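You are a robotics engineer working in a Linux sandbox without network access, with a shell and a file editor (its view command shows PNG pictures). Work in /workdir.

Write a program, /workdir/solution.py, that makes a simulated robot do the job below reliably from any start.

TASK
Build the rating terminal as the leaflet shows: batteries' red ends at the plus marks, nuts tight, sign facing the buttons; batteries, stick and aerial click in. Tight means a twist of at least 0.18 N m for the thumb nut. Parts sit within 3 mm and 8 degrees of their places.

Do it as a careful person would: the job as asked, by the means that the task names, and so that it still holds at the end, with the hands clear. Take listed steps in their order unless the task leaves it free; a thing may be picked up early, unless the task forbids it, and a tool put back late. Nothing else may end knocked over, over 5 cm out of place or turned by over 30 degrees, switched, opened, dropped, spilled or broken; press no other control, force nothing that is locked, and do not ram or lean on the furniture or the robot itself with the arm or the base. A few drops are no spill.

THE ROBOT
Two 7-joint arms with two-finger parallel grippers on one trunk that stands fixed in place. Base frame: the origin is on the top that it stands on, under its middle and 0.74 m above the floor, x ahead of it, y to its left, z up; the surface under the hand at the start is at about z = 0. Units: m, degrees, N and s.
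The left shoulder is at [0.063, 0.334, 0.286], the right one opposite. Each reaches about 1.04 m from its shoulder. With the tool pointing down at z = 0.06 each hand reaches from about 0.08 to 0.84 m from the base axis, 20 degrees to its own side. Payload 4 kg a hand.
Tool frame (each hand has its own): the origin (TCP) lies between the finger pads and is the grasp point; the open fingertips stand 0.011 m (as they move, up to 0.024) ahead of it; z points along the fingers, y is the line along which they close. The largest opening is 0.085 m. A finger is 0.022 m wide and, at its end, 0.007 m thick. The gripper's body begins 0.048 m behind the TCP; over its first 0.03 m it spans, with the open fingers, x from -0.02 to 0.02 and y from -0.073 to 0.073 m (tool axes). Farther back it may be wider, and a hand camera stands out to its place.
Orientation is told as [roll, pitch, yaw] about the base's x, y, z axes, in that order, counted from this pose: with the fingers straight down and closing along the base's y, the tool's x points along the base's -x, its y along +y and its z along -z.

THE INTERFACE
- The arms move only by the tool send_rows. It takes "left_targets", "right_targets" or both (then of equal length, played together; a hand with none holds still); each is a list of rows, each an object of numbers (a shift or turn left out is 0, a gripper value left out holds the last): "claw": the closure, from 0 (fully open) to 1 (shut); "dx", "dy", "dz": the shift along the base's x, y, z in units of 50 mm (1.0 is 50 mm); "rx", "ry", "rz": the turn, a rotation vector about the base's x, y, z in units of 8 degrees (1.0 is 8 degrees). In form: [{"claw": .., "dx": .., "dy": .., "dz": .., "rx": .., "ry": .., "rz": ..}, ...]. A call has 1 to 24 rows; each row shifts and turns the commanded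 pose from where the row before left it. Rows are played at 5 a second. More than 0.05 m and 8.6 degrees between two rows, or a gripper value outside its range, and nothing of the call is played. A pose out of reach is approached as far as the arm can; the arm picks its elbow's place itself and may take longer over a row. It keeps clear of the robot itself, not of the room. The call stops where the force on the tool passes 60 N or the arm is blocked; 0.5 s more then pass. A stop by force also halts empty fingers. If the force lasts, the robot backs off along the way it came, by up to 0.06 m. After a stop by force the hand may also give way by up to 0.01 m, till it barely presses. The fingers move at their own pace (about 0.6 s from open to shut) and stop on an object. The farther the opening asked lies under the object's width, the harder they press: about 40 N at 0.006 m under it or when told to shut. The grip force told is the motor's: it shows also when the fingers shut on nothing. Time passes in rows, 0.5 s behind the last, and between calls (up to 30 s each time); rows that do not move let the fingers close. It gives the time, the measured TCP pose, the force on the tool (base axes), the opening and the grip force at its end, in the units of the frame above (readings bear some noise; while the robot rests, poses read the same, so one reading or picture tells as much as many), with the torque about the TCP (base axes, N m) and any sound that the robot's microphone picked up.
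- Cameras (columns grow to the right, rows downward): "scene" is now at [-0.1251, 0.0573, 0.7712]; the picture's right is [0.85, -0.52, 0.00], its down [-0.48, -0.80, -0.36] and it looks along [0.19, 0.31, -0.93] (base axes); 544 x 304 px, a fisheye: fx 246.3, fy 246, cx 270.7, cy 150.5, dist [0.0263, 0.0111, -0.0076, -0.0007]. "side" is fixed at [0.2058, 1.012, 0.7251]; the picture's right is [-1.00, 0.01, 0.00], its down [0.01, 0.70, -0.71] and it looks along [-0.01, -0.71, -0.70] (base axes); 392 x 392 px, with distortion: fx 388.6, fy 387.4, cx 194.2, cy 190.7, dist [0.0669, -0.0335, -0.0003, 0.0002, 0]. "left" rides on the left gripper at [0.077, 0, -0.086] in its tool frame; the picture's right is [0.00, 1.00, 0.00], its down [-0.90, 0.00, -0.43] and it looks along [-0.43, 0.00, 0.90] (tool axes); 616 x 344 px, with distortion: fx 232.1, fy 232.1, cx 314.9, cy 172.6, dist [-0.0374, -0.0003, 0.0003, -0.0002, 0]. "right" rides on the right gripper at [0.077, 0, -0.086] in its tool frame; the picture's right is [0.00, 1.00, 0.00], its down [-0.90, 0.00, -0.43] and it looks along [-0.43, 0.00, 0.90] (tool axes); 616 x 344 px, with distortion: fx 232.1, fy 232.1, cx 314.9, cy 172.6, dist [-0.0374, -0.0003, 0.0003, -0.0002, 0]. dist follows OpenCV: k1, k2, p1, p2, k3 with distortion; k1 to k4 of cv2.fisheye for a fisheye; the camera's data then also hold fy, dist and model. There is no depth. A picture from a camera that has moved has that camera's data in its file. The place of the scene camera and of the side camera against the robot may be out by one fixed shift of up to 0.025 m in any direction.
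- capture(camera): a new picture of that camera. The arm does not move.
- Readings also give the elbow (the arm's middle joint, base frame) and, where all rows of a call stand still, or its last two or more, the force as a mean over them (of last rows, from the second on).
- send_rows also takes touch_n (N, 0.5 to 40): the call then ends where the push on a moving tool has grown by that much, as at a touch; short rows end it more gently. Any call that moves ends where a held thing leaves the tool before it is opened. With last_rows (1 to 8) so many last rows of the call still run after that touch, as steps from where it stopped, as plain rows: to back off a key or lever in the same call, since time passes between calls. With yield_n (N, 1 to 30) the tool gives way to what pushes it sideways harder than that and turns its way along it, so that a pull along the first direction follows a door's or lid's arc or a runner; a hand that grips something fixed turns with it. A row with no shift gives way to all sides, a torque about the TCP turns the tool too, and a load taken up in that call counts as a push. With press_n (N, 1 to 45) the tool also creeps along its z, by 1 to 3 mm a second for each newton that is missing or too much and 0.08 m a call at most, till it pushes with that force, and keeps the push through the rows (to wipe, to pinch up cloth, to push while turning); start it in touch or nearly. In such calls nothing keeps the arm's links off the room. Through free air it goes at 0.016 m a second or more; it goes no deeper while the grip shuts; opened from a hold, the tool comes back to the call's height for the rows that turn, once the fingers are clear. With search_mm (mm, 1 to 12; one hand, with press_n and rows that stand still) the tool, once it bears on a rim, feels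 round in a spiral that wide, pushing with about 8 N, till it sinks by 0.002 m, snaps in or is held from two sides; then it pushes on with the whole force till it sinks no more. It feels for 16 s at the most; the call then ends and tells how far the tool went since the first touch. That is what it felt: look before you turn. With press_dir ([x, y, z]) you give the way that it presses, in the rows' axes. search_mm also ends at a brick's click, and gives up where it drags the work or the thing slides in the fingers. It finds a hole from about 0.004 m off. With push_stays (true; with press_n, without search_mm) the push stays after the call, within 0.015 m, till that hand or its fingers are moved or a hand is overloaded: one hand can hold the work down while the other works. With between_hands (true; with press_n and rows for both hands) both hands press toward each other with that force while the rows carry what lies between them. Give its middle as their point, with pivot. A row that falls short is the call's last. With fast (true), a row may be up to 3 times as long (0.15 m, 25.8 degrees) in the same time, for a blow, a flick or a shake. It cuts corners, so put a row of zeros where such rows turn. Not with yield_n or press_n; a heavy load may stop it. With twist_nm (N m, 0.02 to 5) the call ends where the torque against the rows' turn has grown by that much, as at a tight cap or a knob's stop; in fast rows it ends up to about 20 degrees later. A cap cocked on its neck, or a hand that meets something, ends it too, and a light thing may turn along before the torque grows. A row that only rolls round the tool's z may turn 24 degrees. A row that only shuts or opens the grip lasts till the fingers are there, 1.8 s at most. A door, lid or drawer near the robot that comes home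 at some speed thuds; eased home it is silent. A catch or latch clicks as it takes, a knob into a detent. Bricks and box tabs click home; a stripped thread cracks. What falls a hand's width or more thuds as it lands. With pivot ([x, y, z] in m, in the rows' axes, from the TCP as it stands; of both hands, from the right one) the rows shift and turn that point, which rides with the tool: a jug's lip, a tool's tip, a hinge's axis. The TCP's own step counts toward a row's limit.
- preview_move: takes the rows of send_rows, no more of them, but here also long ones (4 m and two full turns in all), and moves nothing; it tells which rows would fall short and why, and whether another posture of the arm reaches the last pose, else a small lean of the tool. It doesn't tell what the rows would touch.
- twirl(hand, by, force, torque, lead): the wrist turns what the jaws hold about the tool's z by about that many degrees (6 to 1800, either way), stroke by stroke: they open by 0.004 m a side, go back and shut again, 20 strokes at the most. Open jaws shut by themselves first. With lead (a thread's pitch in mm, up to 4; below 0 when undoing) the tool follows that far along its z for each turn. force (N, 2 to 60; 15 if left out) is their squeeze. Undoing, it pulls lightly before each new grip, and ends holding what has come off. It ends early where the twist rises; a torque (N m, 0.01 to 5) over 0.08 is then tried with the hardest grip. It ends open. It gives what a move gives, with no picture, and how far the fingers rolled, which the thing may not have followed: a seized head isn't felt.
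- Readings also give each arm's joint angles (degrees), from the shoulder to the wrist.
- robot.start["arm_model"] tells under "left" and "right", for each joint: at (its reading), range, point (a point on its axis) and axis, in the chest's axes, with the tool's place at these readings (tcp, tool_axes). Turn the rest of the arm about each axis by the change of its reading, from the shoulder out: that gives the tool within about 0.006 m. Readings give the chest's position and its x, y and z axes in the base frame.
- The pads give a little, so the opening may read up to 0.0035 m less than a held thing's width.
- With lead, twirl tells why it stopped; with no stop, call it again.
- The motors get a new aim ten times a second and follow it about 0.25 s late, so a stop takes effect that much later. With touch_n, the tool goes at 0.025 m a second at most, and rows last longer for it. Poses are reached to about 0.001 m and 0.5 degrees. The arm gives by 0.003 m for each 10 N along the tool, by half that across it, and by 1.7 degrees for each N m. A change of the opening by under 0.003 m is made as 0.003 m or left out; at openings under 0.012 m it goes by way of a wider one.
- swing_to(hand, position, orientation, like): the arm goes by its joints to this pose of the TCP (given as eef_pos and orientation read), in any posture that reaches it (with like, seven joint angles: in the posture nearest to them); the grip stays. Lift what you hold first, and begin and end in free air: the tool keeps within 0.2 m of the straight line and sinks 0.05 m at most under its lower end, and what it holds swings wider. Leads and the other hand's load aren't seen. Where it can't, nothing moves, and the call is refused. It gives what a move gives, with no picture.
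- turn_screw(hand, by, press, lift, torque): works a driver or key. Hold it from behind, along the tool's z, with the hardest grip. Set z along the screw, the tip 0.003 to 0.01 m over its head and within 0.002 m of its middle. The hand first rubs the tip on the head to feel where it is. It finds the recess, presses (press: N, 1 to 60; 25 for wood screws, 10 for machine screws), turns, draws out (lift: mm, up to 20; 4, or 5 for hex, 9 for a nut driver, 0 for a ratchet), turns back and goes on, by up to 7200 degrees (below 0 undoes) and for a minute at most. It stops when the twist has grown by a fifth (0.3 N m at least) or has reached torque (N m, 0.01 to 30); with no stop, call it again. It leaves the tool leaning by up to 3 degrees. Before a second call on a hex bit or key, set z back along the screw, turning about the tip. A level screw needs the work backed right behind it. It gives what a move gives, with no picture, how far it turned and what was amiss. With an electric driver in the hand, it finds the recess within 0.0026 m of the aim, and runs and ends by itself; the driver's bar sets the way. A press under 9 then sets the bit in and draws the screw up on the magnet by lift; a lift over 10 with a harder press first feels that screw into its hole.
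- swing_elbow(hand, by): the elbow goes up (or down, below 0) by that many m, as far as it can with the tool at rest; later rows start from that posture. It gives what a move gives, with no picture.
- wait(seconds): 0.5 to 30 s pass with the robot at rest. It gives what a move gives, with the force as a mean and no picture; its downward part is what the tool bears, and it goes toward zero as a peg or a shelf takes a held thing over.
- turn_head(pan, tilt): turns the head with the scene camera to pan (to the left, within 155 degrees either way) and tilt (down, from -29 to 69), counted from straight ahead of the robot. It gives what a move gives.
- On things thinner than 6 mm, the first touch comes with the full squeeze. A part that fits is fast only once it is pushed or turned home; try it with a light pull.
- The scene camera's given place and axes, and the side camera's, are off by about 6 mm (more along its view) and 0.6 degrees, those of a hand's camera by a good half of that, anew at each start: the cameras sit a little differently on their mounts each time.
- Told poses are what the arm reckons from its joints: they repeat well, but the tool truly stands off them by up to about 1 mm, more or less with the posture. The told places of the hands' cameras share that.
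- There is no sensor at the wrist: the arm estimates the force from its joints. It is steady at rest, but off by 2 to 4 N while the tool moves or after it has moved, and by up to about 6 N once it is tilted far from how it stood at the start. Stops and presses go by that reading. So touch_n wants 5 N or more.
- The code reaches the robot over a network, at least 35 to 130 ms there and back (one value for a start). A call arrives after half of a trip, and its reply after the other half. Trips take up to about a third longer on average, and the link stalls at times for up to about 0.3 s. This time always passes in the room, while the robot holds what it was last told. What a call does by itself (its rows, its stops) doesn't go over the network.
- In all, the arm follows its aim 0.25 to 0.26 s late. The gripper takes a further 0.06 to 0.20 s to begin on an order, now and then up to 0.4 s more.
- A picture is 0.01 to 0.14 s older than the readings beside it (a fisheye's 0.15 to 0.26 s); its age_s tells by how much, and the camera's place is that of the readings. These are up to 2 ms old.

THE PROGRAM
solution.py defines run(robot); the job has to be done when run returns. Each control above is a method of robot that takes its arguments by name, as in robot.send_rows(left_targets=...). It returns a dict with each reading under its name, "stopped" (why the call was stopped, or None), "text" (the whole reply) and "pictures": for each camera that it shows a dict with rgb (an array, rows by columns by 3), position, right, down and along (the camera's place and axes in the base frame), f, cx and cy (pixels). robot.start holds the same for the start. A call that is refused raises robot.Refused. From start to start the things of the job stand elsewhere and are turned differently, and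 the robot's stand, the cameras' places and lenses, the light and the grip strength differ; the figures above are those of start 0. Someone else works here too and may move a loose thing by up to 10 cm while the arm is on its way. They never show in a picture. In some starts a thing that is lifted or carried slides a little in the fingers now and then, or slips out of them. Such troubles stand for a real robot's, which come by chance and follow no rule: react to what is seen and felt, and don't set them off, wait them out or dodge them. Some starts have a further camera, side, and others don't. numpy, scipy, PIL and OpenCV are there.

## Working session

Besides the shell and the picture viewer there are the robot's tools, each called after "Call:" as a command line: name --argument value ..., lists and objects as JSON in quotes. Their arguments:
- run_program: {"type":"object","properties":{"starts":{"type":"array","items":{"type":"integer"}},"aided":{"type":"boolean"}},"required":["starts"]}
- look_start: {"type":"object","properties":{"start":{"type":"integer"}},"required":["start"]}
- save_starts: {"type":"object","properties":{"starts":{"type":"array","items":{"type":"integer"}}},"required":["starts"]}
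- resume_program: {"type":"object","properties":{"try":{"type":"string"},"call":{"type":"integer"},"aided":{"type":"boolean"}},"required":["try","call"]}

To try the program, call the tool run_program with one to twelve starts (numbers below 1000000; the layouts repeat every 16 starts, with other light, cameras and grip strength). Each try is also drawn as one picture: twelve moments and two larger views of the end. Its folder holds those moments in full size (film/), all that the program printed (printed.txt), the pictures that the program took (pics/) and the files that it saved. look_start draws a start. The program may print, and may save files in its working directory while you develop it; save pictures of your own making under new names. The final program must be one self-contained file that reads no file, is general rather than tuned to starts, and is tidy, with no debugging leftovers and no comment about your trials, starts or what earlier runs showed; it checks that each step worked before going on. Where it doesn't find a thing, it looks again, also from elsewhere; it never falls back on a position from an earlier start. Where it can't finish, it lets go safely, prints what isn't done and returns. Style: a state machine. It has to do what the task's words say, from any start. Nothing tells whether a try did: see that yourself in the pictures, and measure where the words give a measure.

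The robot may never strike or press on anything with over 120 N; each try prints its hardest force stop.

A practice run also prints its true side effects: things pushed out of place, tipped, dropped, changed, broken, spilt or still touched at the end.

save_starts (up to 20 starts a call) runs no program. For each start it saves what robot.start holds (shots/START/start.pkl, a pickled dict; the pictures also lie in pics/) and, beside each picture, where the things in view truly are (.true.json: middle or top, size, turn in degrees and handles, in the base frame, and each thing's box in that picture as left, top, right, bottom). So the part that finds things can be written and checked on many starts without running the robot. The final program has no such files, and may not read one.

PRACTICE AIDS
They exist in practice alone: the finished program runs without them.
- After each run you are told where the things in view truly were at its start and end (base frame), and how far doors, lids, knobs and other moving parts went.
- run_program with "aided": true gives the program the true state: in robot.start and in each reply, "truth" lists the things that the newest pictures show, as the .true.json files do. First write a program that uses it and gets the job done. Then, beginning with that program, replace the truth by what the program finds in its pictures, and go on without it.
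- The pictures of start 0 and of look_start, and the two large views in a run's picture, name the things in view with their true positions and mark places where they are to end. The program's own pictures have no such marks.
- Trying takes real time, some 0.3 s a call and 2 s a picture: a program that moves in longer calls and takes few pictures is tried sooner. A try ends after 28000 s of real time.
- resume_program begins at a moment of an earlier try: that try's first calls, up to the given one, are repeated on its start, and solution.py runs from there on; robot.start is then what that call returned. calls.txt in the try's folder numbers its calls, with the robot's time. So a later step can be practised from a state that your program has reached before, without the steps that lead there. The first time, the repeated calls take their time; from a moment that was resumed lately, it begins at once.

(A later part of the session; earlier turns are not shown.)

```bash
cd /workdir; cat src/20_vision.py src/25_finding.py
```

```text
# --------------------------------------------------------------------------- pictures

HUES = {"red": (0, 15, 0.5), "orange": (27, 12, 0.66), "yellow": (53, 13, 0.64), "green": (124, 39, 0.2),
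        "teal": (182, 19, 0.4), "blue": (223, 17, 0.48), "purple": (280, 28, 0.35)}  # hue, spread, least saturation


def ramp(x, middle, spread):
    return np.clip(0.5 + (x - middle) / (2 * spread), 0, 1)


def evened(rgb):
    """The picture with the colour cast and the exposure that make the table's wood look as usual."""
    hue, saturation, value = np.moveaxis(cv2.cvtColor(rgb[::4, ::4].copy(), cv2.COLOR_RGB2HSV), -1, 0)
    wood = rgb[::4, ::4][(hue > 20) & (hue < 55) & (saturation > 0.22) & (saturation < 0.6) & (value > 70)]
    if len(wood) < 400:
        return rgb
    gains = (WOOD / np.median(wood, 0)).astype(np.float32)
    return rgb * gains.mean() * (gains / gains.mean()) ** 0.7


def tones(rgb):
    """For each tone, how much of it each pixel has (0 to 1)."""
    hue, saturation, value = np.moveaxis(cv2.cvtColor(rgb, cv2.COLOR_RGB2HSV), -1, 0)
    chroma = saturation * value
    shares = {name: ramp(-np.abs(wrap(hue - middle)), -spread, 3) * ramp(saturation, least, 0.07) * ramp(chroma, 75 * least + 6, 8)
              for name, (middle, spread, least) in HUES.items()}
    shares["wood"] = ramp(-np.abs(hue - 38), -24, 4) * ramp(saturation, 0.2, 0.07)
    plain = ramp(-chroma, -42, 10)
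    around = cv2.morphologyEx(value, cv2.MORPH_CLOSE, np.ones((61, 61), np.uint8))
    shares["black"] = plain * ramp(-value / np.clip(around, 80, 150), -0.6, 0.15)
    shares["white"] = ramp(-saturation, -0.22, 0.07) * ramp(value, 172, 22)
    shares["grey"] = (1 - shares["wood"]) * (1 - shares["white"]) * (1 - shares["green"])
    shares["any"] = 1 - shares["wood"]
    return shares


class View:
    """A hand camera's picture, with the tool's pose and the grip's opening at that moment."""

    def __init__(self, picture, mount, width, offset=(0, 0, 0)):
        self.rgb = picture["rgb"].astype(np.float32)
        self.f = np.array([picture["f"], picture.get("fy", picture["f"])])
        self.centre = np.array([picture["cx"], picture["cy"]])
        self.dist = np.r_[picture.get("dist", []), np.zeros(5)][:5]
        told = np.column_stack([picture["right"], picture["down"], picture["along"]])
        self.told = frame(Rotation.from_matrix(told).as_matrix(), picture["position"]) @ inverse(NOMINAL_MOUNT)
        self.mount, self.width, self.offset = mount, width, offset
        self.fingers, self.other_arm = finger_shape(width), []

    def tones(self):
        return tones(evened(cv2.GaussianBlur(self.rgb, (0, 0), 0.7)))

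    @property
    def tool(self):
        return moved(self.told, self.offset)

    @property
    def hiding(self):
        return [(self.fingers, self.tool)] + self.other_arm

    @property
    def camera(self):
        return self.tool @ self.mount

    @property
    def eye(self):
        return self.camera[:3, 3]

    def warp(self, xy):
        k1, k2, p1, p2, k3 = self.dist
        x, y = xy[..., 0], xy[..., 1]
        rr = np.minimum(x * x + y * y, 4.0)
        gain = 1 + rr * (k1 + rr * (k2 + rr * k3))
        return np.stack([x * gain + 2 * p1 * x * y + p2 * (rr + 2 * x * x),
                         y * gain + p1 * (rr + 2 * y * y) + 2 * p2 * x * y], -1)

    def project(self, points):
        q = carry(inverse(self.camera), points)
        pixels = self.warp(q[..., :2] / np.maximum(q[..., 2:], 1e-4)) * self.f + self.centre
        return np.where(q[..., 2:] > 0.01, pixels, -1e3)

    def rays(self, pixels):
        target = (np.asarray(pixels, float) - self.centre) / self.f
        xy = target.copy()
        for _ in range(7):
            xy += target - self.warp(xy)
        return unit(np.concatenate([xy, np.ones_like(xy[..., :1])], -1)) @ self.camera[:3, :3].T

    def on_plane(self, pixels, z):
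        rays = self.rays(pixels)
        return self.eye + rays * ((z - self.eye[2]) / np.minimum(rays[..., 2:], -1e-3))

    def inside(self, pixels, margin):
        return np.all((pixels > margin) & (pixels < np.array(self.rgb.shape[1::-1]) - 1 - margin), -1)

    def sample(self, pixels):
        pixels = np.asarray(pixels, np.float32)
        return cv2.remap(self.rgb, pixels[..., 0], pixels[..., 1], cv2.INTER_CUBIC, borderMode=cv2.BORDER_REPLICATE)


class Edges:
    """The edges of a body that a view should show, and where the picture has them."""

    BESIDE = np.array([-2.2, -0.6, 0.6, 2.2])

    def __init__(self, view, shape, T, others):
        self.view = view
        eye = carry(inverse(T), view.eye)
        spacing = 2.0 ** np.round(np.log2(length(eye - shape.middle) * shape.reach ** 0.33 * 0.032))
        points, tangents = shape.outline(eye, spacing)
        world = carry(T, points)
        pixels = view.project(world)
        along = view.project(world + 1e-4 * tangents @ T[:3, :3].T) - pixels
        sight = lengths(world - view.eye)
        keep = np.flatnonzero(view.inside(pixels, 4) & (lengths(along) * sight > 0.25e-4 * view.f[0]))
        bodies = [(shape, T)] + others
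        keep = keep[cast(bodies, view.eye, unit(world[keep] - view.eye))[0] > sight[keep] - 0.4 * MM]
        normals = unit(along[keep]) @ np.array([[0, 1.0], [-1, 0]])
        beside = pixels[keep, None] + self.BESIDE[:, None] * normals[:, None]
        _, colours, owners = cast(bodies, view.eye, view.rays(beside.reshape(-1, 2)))
        colours, owners = colours.reshape(-1, 4, 3), owners.reshape(-1, 4)
        step = colours[:, 2] - colours[:, 1]
        clutter = lengths(colours[:, 0] - colours[:, 1]) + lengths(colours[:, 3] - colours[:, 2])
        unsure = np.isin(owners, unseen(bodies)).any(1)
        good = (lengths(step) > 22) & (clutter < 0.4 * lengths(step)) & ~unsure
        self.index = keep[good]
        self.points, self.normals, self.step = points[self.index], normals[good], step[good]
        self.found, self.strength = np.zeros((len(self.points), 2)), np.zeros(len(self.points))

    def seek(self, T, span):
        """Looks up to span pixels to either side of each edge for the matching step in colour."""
        if not len(self.points):
            return
        offsets = np.arange(-span - 2.5, span + 2.6, 0.5)
        pixels = self.view.project(carry(T, self.points))
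        line = pixels[:, None] + offsets[:, None] * self.normals[:, None]
        along = 0.8 * self.normals[:, None, ::-1] * (1, -1)
        profile = (self.view.sample(line - along) + self.view.sample(line + along)) / 2
        slope = gaussian_filter1d(profile, 1.3, axis=1, order=1)[:, 3:-3] * 2
        offsets, size = offsets[3:-3], lengths(slope)
        agree = np.clip(0.35 + np.einsum("nkc,nc->nk", slope, unit(self.step)) / (size + 1e-6), 0, 1)
        peak = np.zeros(size.shape, bool)
        peak[:, 1:-1] = (size[:, 1:-1] >= size[:, :-2]) & (size[:, 1:-1] > size[:, 2:])
        score = np.sqrt(size) * agree * peak * np.exp(-0.5 * (offsets / (0.9 * span)) ** 2)
        rows, best = np.arange(len(size)), np.clip(score.argmax(1), 1, size.shape[1] - 2)
        a, b, c = (size[rows, best + k] for k in (-1, 0, 1))
        offset = offsets[best] + 0.25 * np.clip((a - c) / np.minimum(a - 2 * b + c, -1e-6), -1, 1)
        self.found = pixels + offset[:, None] * self.normals
        self.strength = np.clip((b - 2.0) / 10.0, 0, 1) * agree[rows, best] * (score[rows, best] > 0)

    def misses(self, T):
        return ((self.view.project(carry(T, self.points)) - self.found) * self.normals).sum(1)

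    def slopes(self, T, about):
        """How the misses change as the body is twisted in the frame `about`."""
        world = carry(T, self.points)
        base = self.view.project(world)
        pull = np.stack([((self.view.project(world + 1e-6 * axis) - base) * self.normals).sum(1) / 1e-6
                         for axis in about[:3, :3].T], 1)
        return np.hstack([pull, np.cross(carry(inverse(about), world), pull)])

    def equations(self, T, slopes, span, tool_slack):
        """Normal equations [H | g] of the misses, allowing for the told tool pose to be a little off."""
        misses = self.misses(T)
        weights = 3.3 * self.strength * np.maximum(1 - (misses / (0.6 * span + 0.3)) ** 2, 0) ** 2
        J = np.column_stack([self.slopes(T, self.view.tool), slopes, misses])
        G = J.T @ (J * weights[:, None])
        return (G[6:, 6:] - G[6:, :6] @ np.linalg.solve(G[:6, :6] + np.diag(tool_slack ** -2.0), G[:6, 6:]))[:-1]

    def tally(self, T):
        """The weight of the edges that were found in their place, and that of all."""
        weights = np.minimum(lengths(self.step), 120) / 120
        near = np.clip(1.6 - np.abs(self.misses(T)), 0, 1) * np.minimum(3 * self.strength, 1)
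        return np.array([weights @ near, weights.sum()])


def slack(mm, degrees):
    """Standard deviations of a twist: mm along and degrees about x, y and z."""
    return np.r_[np.broadcast_to(mm, 3) * MM, np.radians(np.broadcast_to(degrees, 3))]


TOOL_SLACK, NO_SLACK = slack(0.25, 0.035), slack(1e-3, 1e-4)


def fit(views, shape, T, others, leeway, spans, about=None, expected=None):
    """Refines a body's pose by its edges; gives the pose and the share of its edges that match.

    leeway is how far it may be from the expected pose, in the frame `about` (the base's axes
    at its middle by default); spans are the search widths in pixels, pass by pass.
    """
    expected = T if expected is None else expected
    about = frame(None, carry(expected, shape.middle)) if about is None else about
    tool_slack = TOOL_SLACK if len(views) > 1 else NO_SLACK
    for number, span in enumerate(spans):
        if number % 3 == 0:
            matches = [Edges(view, shape, T, others + view.hiding) for view in views]
        system = np.zeros((6, 7))
        for edges in matches:
            edges.seek(T, span)
            system += edges.equations(T, edges.slopes(T, about), span, tool_slack)
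        strayed = to_twist(inverse(about) @ T @ inverse(expected) @ about)
        step = -np.linalg.solve(system[:, :6] + np.diag(leeway ** -2.0), system[:, 6] + strayed / leeway ** 2)
        T = about @ from_twist(step) @ inverse(about) @ T
    found, wanted = sum(edges.tally(T) for edges in matches)
    return T, found / (wanted + 3)


def calibrate(views, shape, T, others):
    """The camera's true place on the hand, from views of one body and of the fingers; and the body's pose."""
    leeway = np.r_[slack((20, 20, 1), (0.1, 0.1, 20)), slack(3, 0.5)]
    mount, expected, about = views[0].mount, T, frame(None, T[:3, 3])
    for span in (9, 7, 6, 5, 4, 3, 3, 2, 2, 1.5, 1.5):
        system = np.zeros((12, 13))
        for view in views:
            view.mount = mount
            edges = Edges(view, shape, T, others + view.hiding)
            edges.seek(T, span)
            system += edges.equations(T, np.hstack([edges.slopes(T, about), -edges.slopes(T, view.tool)]), span, TOOL_SLACK)
            fingers = Edges(view, finger_shape(view.width, matched=True), view.tool, [(shape, T)] + others)
            fingers.seek(view.tool, span)
            system[6:, 6:] += fingers.equations(view.tool, -fingers.slopes(view.tool, view.tool), span, slack(0.2, 0.3))
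        strayed = np.r_[to_twist(inverse(about) @ T @ inverse(expected) @ about),
                        mount[:3, 3] - NOMINAL_MOUNT[:3, 3], to_twist(mount @ inverse(NOMINAL_MOUNT))[3:]]
        prior = np.eye(12)
        prior[6:9, 9:] = np.cross(np.eye(3), mount[:3, 3]).T
        prior /= leeway[:, None]
        step = -np.linalg.solve(system[:, :12] + prior.T @ prior, system[:, 12] + prior.T @ (strayed / leeway))
        T, mount = about @ from_twist(step[:6]) @ inverse(about) @ T, from_twist(step[6:]) @ mount
    return mount, T


# --------------------------------------------------------------------------- finding things

CELL = 0.004
GRID = np.stack(np.meshgrid(np.arange(-0.06, 0.7, CELL), np.arange(-0.8, 1.12, CELL), [0.0], indexing="ij"), -1)[:, :, 0]


def lookup(image, pixels, outside):
    pixels = np.asarray(pixels, np.float32)
    return cv2.remap(image, pixels[..., 0], pixels[..., 1], cv2.INTER_LINEAR, borderValue=outside)


class Evidence:
    """What some views show beyond the bodies that are known already."""

    def __init__(self, views, known):
        self.views, self.known = views, known
        self.depths, self.expected, self.maps = [], [], {}
        for view in views:
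            rows, columns = view.rgb.shape[:2]
            pixels = np.stack(np.meshgrid(np.arange(0.5, columns, 2), np.arange(0.5, rows, 2)), -1)
            bodies = known + view.hiding
            depth, colour, owner = cast(bodies, view.eye, view.rays(pixels.reshape(-1, 2)))
            depth[np.isin(owner, unseen(bodies))] = 0
            depth = cv2.erode(depth.reshape(pixels.shape[:2]).astype(np.float32), np.ones((2, 2), np.uint8))
            self.depths.append(cv2.resize(depth, (columns, rows), interpolation=cv2.INTER_NEAREST))
            self.expected.append(tones(colour.reshape(*pixels.shape[:2], 3).astype(np.float32)))

    def map(self, tone):
        """For each view: 1 where it has the tone unexpectedly, -1 where it lacks it, 0 where that tells nothing."""
        if tone not in self.maps:
            self.maps[tone] = []
            for view, expected in zip(self.views, self.expected):
                usual = cv2.resize(cv2.dilate(expected[tone], np.ones((3, 3), np.uint8)), view.rgb.shape[1::-1])
                printed = 0.7 * view.tones["white"] if tone in HUES else 0
                self.maps[tone].append(np.minimum(2 * view.tones[tone] - 1 + printed, 1 - usual).astype(np.float32))
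        return self.maps[tone]

    def ballots(self, points, tone):
        """For each view: whether it sees the points, and its vote (-1 to 1) for the tone there."""
        for view, depth, image in zip(self.views, self.depths, self.map(tone)):
            pixels = view.project(points)
            seen = lookup(depth, pixels, 0) > 0.985 * lengths(points - view.eye) - 2 * MM
            yield seen, lookup(image, pixels, 0) * seen

    def votes(self, points, tone):
        """The sum of the views' votes for this tone at each point, and how many see the point."""
        seen, votes = zip(*self.ballots(points, tone))
        return np.sum(votes, 0), np.sum(seen, 0)

    def plan(self, tone, z, where):
        """The votes for a tone over the table's grid at height z, within a mask."""
        rows, columns = (slice(hits.min(), hits.max() + 1) for hits in np.nonzero(where))
        total, count = self.votes(GRID[rows, columns] + z * EZ, tone)
        plan = np.zeros(where.shape, np.float32)
        plan[rows, columns] = total / (count + 0.5)
        return plan * where

    def backing(self, shape, poses):
        """For each pose of a small shape: how well (-1 to 1) the views show its paints, and by how many pixels."""
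        total, whole = np.zeros((2, len(poses)))
        for tone, points, areas in shape.tinted:
            world = points @ poses[:, :3, :3].transpose(0, 2, 1) + poses[:, None, :3, 3]
            for view, (seen, votes) in zip(self.views, self.ballots(world, tone)):
                to_eye = np.einsum("nij,ni->nj", poses[:, :3, :3], view.eye - world[:, 0])
                pixels = np.maximum(to_eye @ areas.T, 0) * (view.f[0] ** 2 / lengths(to_eye) ** 3)[:, None]
                total, whole = total + (pixels * votes).sum(1), whole + (pixels * seen).sum(1)
        return total / (whole + 20), total

    def around(self, point, count=3):
        """The same, from the nearest views that have the point in plain sight."""
        sights = sorted((length(point - view.eye), index) for index, view in enumerate(self.views)
                        if lookup(self.depths[index], view.project(point[None, None]), 0) > 0 and view.inside(view.project(point), 12))
        part = copy.copy(self)
        part.views, part.depths, part.expected = ([items[index] for _, index in sights[:count]]
                                                  for items in (self.views, self.depths, self.expected))
        part.maps = {}
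        return part


def table_ends(evidence):
    """Where along y the table's wood ends, to the right and to the left."""
    total, count = evidence.votes(GRID[15:165:3], "any")
    bare = ((total < 0).sum(0) > 0.15 * (count > 0).sum(0)) | ((count > 0).sum(0) < 10)
    y = GRID[0, :, 1]
    return y[~bare & (y < -0.3)].max(initial=y[0]), y[~bare & (y > 0.65)].min(initial=y[-1])


def rectangles(plan, size, count):
    """The likeliest level poses (x, y, yaw up to a half turn) of a rectangle of votes that has others around it."""
    reach = int(np.hypot(*size) / 2 / CELL) + 6
    offsets = np.stack(np.meshgrid(*[np.arange(-reach, reach + 1) * CELL] * 2, [0.0], indexing="ij"), -1)[:, :, 0]
    yaws, scores = np.arange(0, 180, 3.0), []
    for yaw in yaws:
        beyond = (np.abs(carry(turn(EZ, -yaw), offsets)[..., :2]) - np.divide(size, 2)).max(-1)
        inside, rim = ramp(-beyond, 0, CELL / 2), np.clip(-beyond / CELL, -1, 1) * (np.abs(beyond) < 4 * CELL)
        scores.append(cv2.filter2D(plan, -1, inside / inside.sum() / 2 + rim / np.abs(rim).sum(), borderType=cv2.BORDER_CONSTANT))
    scores = np.array(scores)
    for _ in range(count):
        k, i, j = np.unravel_index(scores.argmax(), scores.shape)
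        if scores[k, i, j] > 0.35:
            yield level(*GRID[i, j], yaws[k])
        scores[np.abs(wrap(2 * (yaws - yaws[k]))) < 30, max(i - 5, 0):i + 6, max(j - 5, 0):j + 6] = 0


def find_leaflet(evidence, where):
    """The pose of the leaflet's stand, by the straight foot of its sheet."""
    plan = evidence.plan("any", 0, where & (GRID[..., 0] > 0.36))
    plan = np.clip(2.5 * plan + 1.1, -1, 1) * (np.abs(plan) > 0.01)
    for spot in rectangles(plan, (0.43, 0.044), 1):
        return spot if spot[0, 1] > 0 else spot @ turn(EZ, 180)
    return None


def levels(bodies, spot):
    """The heights that something could rest on around a spot."""
    eye = np.r_[spot[:2], 1.0]
    points = np.concatenate([[spot], ring(spot, 0.012, 0.012)[0], ring(spot, 0.024, 0.024)[0]])
    rays = unit(points - eye)
    heights = np.round(1 + cast(bodies, eye, rays)[0] * rays[:, 2], 3)
    values, counts = np.unique(heights[heights < 0.06], return_counts=True)
    return values[np.argsort(-counts)[:2]] if len(values) else [0.0]


def resting(shape, attitude, spot, z):
    """The pose with this attitude that has the shape's brightest part over spot and its lowest point at z."""
    origin = np.r_[spot[:2], 0] - carry(attitude, shape.tinted[-1][1].mean(0))
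    return moved(attitude, np.r_[origin[:2], z - carry(attitude, shape.corners)[:, 2].min()])


class Flat:
    """How a large flat thing is found: by its tone, at one of the heights, within a leeway."""

    def __init__(self, shape, tone, heights, leeway):
        self.shape, self.tone, self.heights, self.leeway = shape, tone, heights, leeway

    def refine(self, evidence, pose):
        views = evidence.around(carry(pose, self.shape.middle)).views or evidence.views[-2:]
        return fit(views, self.shape, pose, evidence.known, self.leeway, (8, 6, 5, 4, 3, 3, 2, 2, 1.5))

    def near(self, evidence, pose):
        """Its pose if it is about where it was, else None."""
        pose, quality = self.refine(evidence, pose)
        return pose if quality > 0.55 else None

    def find(self, evidence, where):
        """Its pose if it lies within the mask, else None."""
        best, pose = 0.4, None
        for spot in rectangles(evidence.plan(self.tone, self.heights[0] + 0.01, where), (self.shape.hi - self.shape.lo)[:2], 3):
            for z, flip in itertools.product(self.heights, (0, 180)):
                T, quality = self.refine(evidence, spot @ level(0, 0, z, flip))
                if quality > best:
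                    best, pose = quality, T
            if best > 0.55:
                break
        return pose


class Small:
    """How a small painted thing is found.

    rests are the ways it can lie: (axis, degrees about it, how usual that is, mm that it sinks into a hole).
    """

    def __init__(self, shape, rests):
        self.shape = shape
        upright_is_round = shape.round.all()
        ways = [(turn(EZ, yaw) @ turn(axis, degrees), usual, sum(sunk) * MM) for axis, degrees, usual, *sunk in rests
                for yaw in ([0] if upright_is_round and degrees % 180 == 0 else range(0, 360, 15))]
        self.attitudes, self.usual, self.sunk = (np.array(column) for column in zip(*ways))

    def guesses(self, evidence, spot):
        """The ways of lying near a spot that the views back best, and how usual they are."""
        heights = levels(evidence.known, spot)
        poses = np.array([resting(self.shape, attitude, spot, max(z - sunk, 0))
                          for z in heights for attitude, sunk in zip(self.attitudes, self.sunk)])
        usual = np.tile(self.usual, len(heights))
        for step, keep in ((6 * MM, 40), (3 * MM, 24), (1.5 * MM, 12), (0.8 * MM, 4)):
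            moves = np.array([shift(x * step, y * step, 0) for x in (-1, 0, 1) for y in (-1, 0, 1)])
            tried = moves[None] @ poses[:, None]
            scores = evidence.backing(self.shape, tried.reshape(-1, 4, 4))[1].reshape(len(poses), -1)
            order = np.argsort(-scores.max(1) - np.abs(scores.max(1)) * (usual - 1))[:keep]
            poses, usual = tried[order, scores.argmax(1)[order]], usual[order]
        return list(zip(poses, usual))

    def confirm(self, evidence, guesses):
        """The best of the guesses after refining them by their edges, and its merit (0 to 1)."""
        found = []
        for T, usual in guesses:
            if evidence.views and evidence.backing(self.shape, T[None])[0][0] > -0.2:
                T, quality = fit(evidence.views, self.shape, T, evidence.known, slack((4, 4, 1), (2, 2, 8)), (4, 3, 3, 2, 2, 1.5))
                share, pixels = np.ravel(evidence.backing(self.shape, T[None]))
                found.append((usual * pixels * (0.5 + quality), (quality + share) / 2, T))
        _, merit, pose = max(found, key=lambda entry: entry[0], default=(0, 0, None))
        return pose, merit

    def at(self, evidence, spot):
        evidence = evidence.around(spot)
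        return self.confirm(evidence, self.guesses(evidence, spot))

    def near(self, evidence, pose):
        """Its pose if it is about where it was, else None."""
        pose, merit = self.at(evidence, carry(pose, self.shape.tinted[-1][1].mean(0)))
        return pose if merit > 0.45 else None

    def find(self, evidence, where):
        """Its pose if it lies within the mask, else None."""
        tone, points, _ = self.shape.tinted[-1]
        size = max(2, int(np.ptp(points, axis=0).mean() * 0.7 / CELL))
        heights = (0.007, 0.02, 0.033, 0.046)
        plans = np.array([cv2.blur(evidence.plan(tone, z, where) - ~where, (size, size)) for z in heights])
        pose, best = None, 0.35
        for _ in range(6):
            k, i, j = np.unravel_index(plans.argmax(), plans.shape)
            if plans[k, i, j] <= 0 or best > 0.6:
                break
            plans[:, max(i - 4, 0):i + 5, max(j - 4, 0):j + 5] = -1
            T, merit = self.at(evidence, GRID[i, j] + heights[k] * EZ)
            if merit > best:
                pose, best = T, merit
        return pose
```

```bash
cd /workdir; cat src/30_arm.py src/35_parts.py
```

```text
# --------------------------------------------------------------------------- the arms

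UPPER_ARM, FOREARM, WRIST = 0.4208, 0.3143, 0.3095


class Setback(Exception):
    """A move or a step did not turn out as planned."""


class Dropped(Setback):
    """What the hand held has left it."""


def pointing(position, yaw, pitch=0):
    """A tool pose that points down, turned by yaw and pitched about its closing axis."""
    return level(*position, yaw) @ frame(TOOL_DOWN) @ turn(EY, pitch)


def heading(T):
    """A tool's orientation as its yaw (degrees) and the rotation vector that tips it from upright."""
    attitude = Rotation.from_matrix(T[:3, :3] @ TOOL_DOWN)
    yaw = np.degrees(2 * np.arctan2(*attitude.as_quat()[2:]))
    return yaw, (Rotation.from_euler("z", -yaw, degrees=True) * attitude).as_rotvec()


def between(A, B, step=0.04, degrees=8.0):
    """Poses on the straight way from A (left out) to B."""
    far, turned = apart(A, B)
    count = max(1, int(np.ceil(max(far / step, turned / degrees) - 1e-6)))
    spin = to_twist(inverse(A) @ B)[3:]
    return [moved(A @ from_twist(np.r_[0, 0, 0, spin * t]), (B[:3, 3] - A[:3, 3]) * t) for t in np.arange(1, count + 1) / count]


def row(A, B):
    step = (B[:3, 3] - A[:3, 3]) / 0.05
    spin = Rotation.from_matrix(B[:3, :3] @ A[:3, :3].T).as_rotvec(degrees=True) / 8
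    return dict(zip(("dx", "dy", "dz", "rx", "ry", "rz"), np.r_[step, spin].tolist()))


def arch(start, goal, height, bulge, spin, timing):
    """A way that rises to height, crosses over with a bulge away from the robot and sinks to the goal.

    It turns by spin degrees; timing is the share of the crossing at which it does so, or None for all along.
    """
    (yaw, tipped), (_, tipped_at_goal) = heading(start), heading(goal)
    a, b = (np.r_[T[:2, 3], max(T[2, 3], height)] for T in (start, goal))
    keys = np.array([(0, 0), (1, 1)] if timing is None else [(0, 0), (timing, 0), (timing, 1), (1, 1)], float)
    sway = np.degrees(length(tipped_at_goal - tipped))
    poses = [start]
    for first, last in zip(keys, keys[1:]):
        crossed, turned = last - first
        count = int(np.ceil(max(crossed * (length(b - a) + 2 * bulge) / 0.036, np.hypot(turned * spin, crossed * sway) / 7.6)))
        for t, u in np.linspace(first, last, count + 1):
            attitude = turn(EZ, yaw + u * spin) @ from_twist(np.r_[0, 0, 0, tipped + t * (tipped_at_goal - tipped)])
            poses.append(moved(attitude @ frame(TOOL_DOWN), a + t * (b - a) + np.sin(np.pi * t) * bulge * EX))
    way = [start]
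    for pose in poses[1:] + [goal]:
        if np.abs(pose - way[-1]).max() > 1e-5:
            way += between(way[-1], pose, 0.045, 8.3)
    return way


class Arm:
    """One arm with its gripper and hand camera. Poses are corrected by what that camera has shown."""

    def __init__(self, robot, readings, side):
        self.robot, self.readings, self.side = robot, readings, side
        self.sign = 1 if side == "left" else -1
        self.shoulder = np.array([0.06, 0.33 * self.sign, 0.2858])
        self.mount, self.offset, self.bias = NOMINAL_MOUNT, np.zeros(3), np.zeros(3)
        self.aim = self.pose
        self.heard = ""

    def read(self, name):
        return self.readings[f"{self.side}_{name}"]

    @property
    def pose(self):
        attitude = Rotation.from_euler("xyz", self.read("orientation"), degrees=True).as_matrix()
        return frame(attitude @ TOOL_DOWN, self.read("eef_pos") + self.bias)

    @property
    def width(self):
        return float(np.clip(self.read("grip_width"), 0, FULL_OPENING + 0.0003))

    @property
    def bodies(self):
        """Rough stand-ins for the hand and the elbow, as seen by the other arm."""
        hand = Shape([rod(0, 0, 100, -420, 25, UNSEEN, None)])
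        return [(hand, self.pose), (Shape([rod(0, 0, 70, -70, 70, UNSEEN, None)]), frame(None, self.read("elbow")))]

    def postures(self, poses):
        """For each pose: how far the wrist is from the shoulder, how it is bent and how the hand is rolled."""
        poses = np.asarray(poses)
        fingers = poses[:, :3, 2]
        wrist = poses[:, :3, 3] - WRIST * fingers - self.shoulder
        span = lengths(wrist)
        sag = np.arccos(np.clip((span ** 2 + FOREARM ** 2 - UPPER_ARM ** 2) / (2 * span * FOREARM), -1, 1))
        slope = (np.arcsin(wrist[:, 2] / span) - sag)[:, None]
        forearm = np.cos(slope) * unit(wrist * (1, 1, 0)) + np.sin(slope) * EZ
        hinge = np.cross(forearm, fingers)
        bend = np.arctan2(lengths(hinge), (forearm * fingers).sum(1))
        roll = np.arctan2((hinge * poses[:, :3, 0]).sum(1), -(hinge * poses[:, :3, 1]).sum(1))
        return span, np.degrees(bend), np.degrees(roll)

    def strain(self, poses):
        """For each pose: 0 if it is reached with ease, more near the arm's limits, infinite beyond them."""
        span, bend, roll = self.postures(poses)
        nearness = np.stack([(0.275 - span) / 0.03, (span - 0.69) / 0.032, (bend - 100) / 12, (20 - bend) / 17,
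                             (np.abs(roll) - 135) / 38])
        return np.where(nearness.max(0) > 1, np.inf, (np.maximum(nearness, 0) ** 2).sum(0))

    def take(self, reply):
        self.readings.update({name: value for name, value in reply.items() if name != "pictures"})
        self.heard += " ".join(line for line in reply["text"].splitlines() if line.startswith("heard"))
        return reply["stopped"]

    def rows(self, poses):
        return [row(A, B) for A, B in zip([self.aim] + poses, poses)]

    def play(self, poses, **options):
        """Runs through the poses; gives the reason if the robot stopped short of the last."""
        for first in range(0, len(poses), 24):
            part = poses[first:first + 24]
            stopped = self.take(self.robot.send_rows(**{f"{self.side}_targets": self.rows(part)}, **options))
            far, turned = apart(self.pose, part[-1])
            self.aim = self.pose if stopped or "press_n" in options else part[-1]
            if stopped and "left the" in stopped:
                raise Dropped(stopped)
            if stopped:
                return stopped
            if not options and (far > 6 * MM or turned > 3):
                self.aim = self.pose
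                return "the arm fell short"
        return None

    def line(self, goal, step=0.03):
        stopped = self.play(between(self.aim, goal, step))
        if stopped:
            raise Setback(stopped)

    def grip(self, width):
        claw = float(np.clip(1 - width / FULL_OPENING, 0, 1))
        self.take(self.robot.send_rows(**{f"{self.side}_targets": [{"claw": claw}]}))

    def look(self):
        view = View(self.robot.capture(camera=self.side)["pictures"][self.side], self.mount, self.width, self.offset)
        self.bias = self.bias + view.tool[:3, 3] - self.pose[:3, 3]
        self.aim = moved(self.aim, 0.6 * (view.tool[:3, 3] - self.aim[:3, 3]))
        return view

    def can_follow(self, way):
        """Asks the robot whether it can go this way without meeting itself."""
        stride = int(np.ceil(len(way) / 24))
        rows = self.rows(way[::-1][::stride][::-1])
        return "every row is in reach" in self.robot.preview_move(**{f"{self.side}_targets": rows})["text"]

    def ways(self, start, goal, balls, bodies):
        """Ways from start to goal that the arm reaches and that keep clear of the bodies, lowest first."""
        room = min(0.015, clearance([start, goal], balls, bodies, 0.02) - 0.002)
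        spin = wrap(heading(goal)[0] - heading(start)[0])
        for height, bulge, timing in itertools.product((0, 0.11, 0.15, 0.2, 0.27, 0.36), (0, 0.07, 0.15), (None, 0.5, 0, 1)):
            if 0 < height < min(start[2, 3], goal[2, 3]):
                continue
            for degrees in (spin, spin - np.copysign(360, spin)):
                way = arch(start, goal, height, bulge, degrees, timing)
                out_of_reach = np.isinf(self.strain(way))
                strays = out_of_reach[np.argmin(out_of_reach):].any()
                if strays or np.abs(np.diff(self.postures(way)[2])).max(initial=0) > 60:
                    continue
                if clearance(way, balls, bodies, room) >= room:
                    yield way[1:] or way

    def travel(self, goal, bodies, load=None, onward=()):
        """Goes to the goal through free air, provided that it could go on from there through `onward`."""
        balls = hand_balls(round(self.width, 3))
        balls = balls if load is None else np.concatenate([balls, load])
        for way in itertools.islice(self.ways(self.aim, goal, balls, bodies), 0, 13, 4):
            if self.can_follow(way + list(onward)):
                stopped = self.play(way)
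                if stopped:
                    raise Setback(stopped)
                return
        raise Setback(f"the {self.side} arm has no way there")


# --------------------------------------------------------------------------- the parts and how to hold them

HOVER = 0.055
ROUND = [turn(EZ, degrees) for degrees in range(0, 360, 15)]
PITCHES = (0, -15, 15, -30, 30, -45, 45)

Hold = collections.namedtuple("Hold", "tool width cost")
Kind = collections.namedtuple("Kind", "finder holds spins depth push clicks")
Grasp = collections.namedtuple("Grasp", "tool spin opening cost")
Move = collections.namedtuple("Move", "arm hold pick place goal cost")


def holds(point, width, depths, azimuths=(0,), side=0, pitches=PITCHES, cost=0.0):
    """Tool poses in a part's frame that grip it at point, coming from above or turned by `side` about the closing axis.

    The fingers' foremost corner passes the point by one of the depths; all sizes are in mm.
    """
    found = []
    for azimuth, pitch, (rank, depth) in itertools.product(azimuths, pitches, enumerate(depths)):
        lean = np.sign(pitch)
        corner = pointing(np.multiply(point, MM), azimuth, side) @ shift(-lean * max(3, 11 - 0.3 * abs(pitch)) * MM, 0, depth * MM)
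        tool = corner @ turn(EY, pitch) @ shift(lean * 11 * MM, 0, -fingertip(width * MM))
        found.append(Hold(tool, width * MM, cost + 0.8 * rank + (pitch / 45) ** 2))
    return found


def button_kind(paint):
    finder = Small(button_shape(paint), [(EX, 0, 1, 7), (EX, 0, 0.95), (EX, 14, 0.88), (EX, 27, 0.92), (EX, 97, 0.88), (EX, 180, 0.88)])
    grips = holds((0, 0, 19), 28, (7, 3)) + holds((0, 0, 8.5), 34.4, (6,), side=180, cost=1)
    return Kind(finder, grips, ROUND, 7 * MM, 0, False)


LYING = [(EX, 90, 0.88), (EX, -90, 0.88)]
TRAY_FINDER = Flat(TRAY, "grey", [0], slack((6, 6, 0.3), (0.1, 0.1, 3)))
CASE_FINDER = Flat(CASE, "grey", [0], slack((6, 6, 0.3), (0.1, 0.1, 3)))
BOARD_KIND = Kind(Flat(BOARD, "green", [0.014, 0], slack((6, 6, 2), (2, 1, 3))),
                  holds((0, 0, 8), 17.8, (3.5,), range(0, 360, 30)), ROUND[::12], 8.4 * MM, 0, False)
PLATE_KIND = Kind(Flat(PLATE, "white", [0.014, 0], slack((6, 6, 2), (3, 3, 3))),
                  holds((0, BLOCK_Y, 13), 18, (6.5,), (0, 180)), ROUND[:1], 17 * MM, 0, False)
BATTERY_KIND = Kind(Small(BATTERY, [(EX, 90, 1), (EX, 73, 0.9), (EX, 107, 0.9), (EX, 0, 0.88), (EX, 180, 0.88)]),
                    holds((0, 0, 0), 14, (5.5, 3.5), side=90) + holds((0, 0, 0), 14, (5.5, 3.5), side=-90),
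                    ROUND, 7 * MM, 25, True)
NUT_KIND = Kind(Small(NUT, [(EX, 0, 1), (EX, 20, 0.88), (EX, 90, 0.9)]), holds((0, 0, 0), 25.6, (5, 2)),
                ROUND + [spin @ turn(EX, 180) for spin in ROUND], 9.4 * MM, 0, False)
STICK_KIND = Kind(Small(STICK, [(EX, 0, 1, 8)] + LYING + [(EY, 90, 0.85), (EY, -90, 0.85)]),
                  holds((0, 0, 32), 8.6, (12, 7), (0, 180)) + holds((0, 0, 32), 17.4, (12, 3), (90, 270), cost=0.5),
                  ROUND[:1], 9 * MM, 25, True)
AERIAL_KIND = Kind(Small(AERIAL, [(EX, 0, 1), (EX, 90, 0.9)]), holds((0, 0, 21), 12.6, (9, 4.5)), ROUND, 10 * MM, 25, True)
SIGN_KIND = Kind(Small(SIGN, [(EX, 0, 1, 16)] + LYING), holds((0, 0, 63), 4, (12,), (0, 180)), ROUND[:1], 15 * MM, 0, False)


class Thing:
    """Something on the table. A part also has its seat in the case's frame, and a guide to find the seat by."""

    def __init__(self, name, finder, kind=None, guide=None, seat=None, home=None):
        self.name, self.finder, self.shape = name, finder, finder.shape
        self.kind, self.guide, self.seat, self.home = kind, guide, seat, home
        self.pose, self.fitted, self.tries = None, False, 0


def part(name, kind, guide, x, y, z, attitude=np.eye(4), home=None):
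    return Thing(name, kind.finder, kind, guide, shift(x * MM, y * MM, z * MM) @ attitude, home)


def parts_list(case):
    """The parts in the leaflet's order."""
    board = part("switch board", BOARD_KIND, case, 0, BUTTON_Y, RAILS)
    plate = part("face plate", PLATE_KIND, case, 0, 0, RIM)
    top = RIM + PLATE_TOP
    return ([part("battery", BATTERY_KIND, case, x, BAY_Y, 19, turn(EY, 90)) for x in BAYS] + [board]
            + [part(f"{colour} button", button_kind(PAINTS[colour]), board, (k - 2) * BUTTON_PITCH, BUTTON_Y, RAILS + 5)
               for k, colour in enumerate(BUTTON_COLOURS)] + [plate]
            + [part("thumb nut", NUT_KIND, plate, side * STUD_X, STUD_Y, top + 7) for side in SIDES]
            + [part("memory stick", STICK_KIND, plate, -SOCKET_X, BLOCK_Y, top + 4, home=shift(-0.09, 0.075, 0.004)),
               part("aerial", AERIAL_KIND, plate, SOCKET_X, BLOCK_Y, top + 6, home=shift(0.09, 0.075, 0.012)),
               part("sign", SIGN_KIND, plate, 0, BLOCK_Y, top, home=shift(0, 0.087, 0.012))])


def backed(tool, height):
    """The tool's pose drawn up by height, along the faces of its pads."""
    return moved(tool, height * unit(EZ - tool[2, 1] * tool[:3, 1]))


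class Grasps:
    """The best grasp of a part at one pose, for each arm and hold."""

    def __init__(self, kind, pose, arms, bodies, tilt_weight=1.0, whim=0.0):
        self.kind, self.pose, self.bodies = kind, pose, bodies
        self.tools = pose @ np.array(kind.spins)[None] @ np.array([hold.tool for hold in kind.holds])[:, None]
        tools = self.tools.reshape(-1, 4, 4)
        lifted = tools + (shift(0, 0, HOVER) - np.eye(4))
        tilt, lean = np.degrees(np.arccos(np.clip(-tools[:, 2, 2], -1, 1))), np.degrees(np.arcsin(np.abs(tools[:, 2, 1]).clip(0, 1)))
        awkward = np.where((tilt < 56) & (lean < 16), tilt_weight * (tilt / 30) ** 2 + (lean / 8) ** 2, np.inf)
        self.least, self.settled = {}, {}
        for arm in arms:
            turned = (arm.postures(tools)[2] / 180) ** 2
            costs = awkward + 2 * arm.strain(tools) + arm.strain(lifted) + 0.5 * turned + whim * np.random.random(len(tools))
            self.least[arm] = costs.reshape(self.tools.shape[:2])

    def crowding(self, tool, width, opening):
        """What it costs that the hand comes near other things on its way down."""
        wide, shut = hand_balls(round(opening, 4)), hand_balls(round(width + 0.6 * MM, 4))
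        if clearance([backed(tool, h) for h in (0, 0.01, 0.025)], wide, [(self.kind.finder.shape, self.pose)], MM) < 0:
            return np.inf
        nearest = min(clearance([tool], balls, self.bodies, MM) for balls in (wide, shut))
        if nearest < -3 * MM:
            return np.inf
        room = clearance([backed(tool, h) for h in (0.004, 0.014, 0.03, HOVER)], wide, self.bodies, 5 * MM)
        return np.inf if room < -3 * MM else (4 + 3 * (0.5 - nearest / MM)) * (nearest < 0.5 * MM) + ((5 - room / MM) / 2.5) ** 2

    def best(self, arm, index):
        if (arm, index) not in self.settled:
            width, costs = self.kind.holds[index].width, self.least[arm][index]
            best = Grasp(None, None, None, np.inf)
            for k, (margin, extra) in itertools.product(np.argsort(costs), ((12 * MM, 0), (6 * MM, 0.7))):
                if costs[k] + extra < best.cost:
                    cost = costs[k] + extra + self.crowding(self.tools[index, k], width, width + margin)
                    if cost < best.cost:
                        best = Grasp(self.tools[index, k], self.kind.spins[k], width + margin, cost)
            self.settled[arm, index] = best
        return self.settled[arm, index]


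def best_move(source, target, limit=np.inf):
    """The cheapest way to take a part from one pose to another in one grip, or None."""
    options = [(source.least[arm][index].min() + target.least[arm][index].min() + hold.cost, arm, index, hold)
               for arm in source.least for index, hold in enumerate(source.kind.holds)]
    move = None
    for bound, arm, index, hold in sorted(options, key=lambda option: option[0]):
        if bound >= limit:
            break
        pick, place = source.best(arm, index), target.best(arm, index)
        cost = hold.cost + pick.cost + place.cost
        if cost < limit:
            move, limit = Move(arm, hold, pick, place, target.pose, cost), cost
    return move
```

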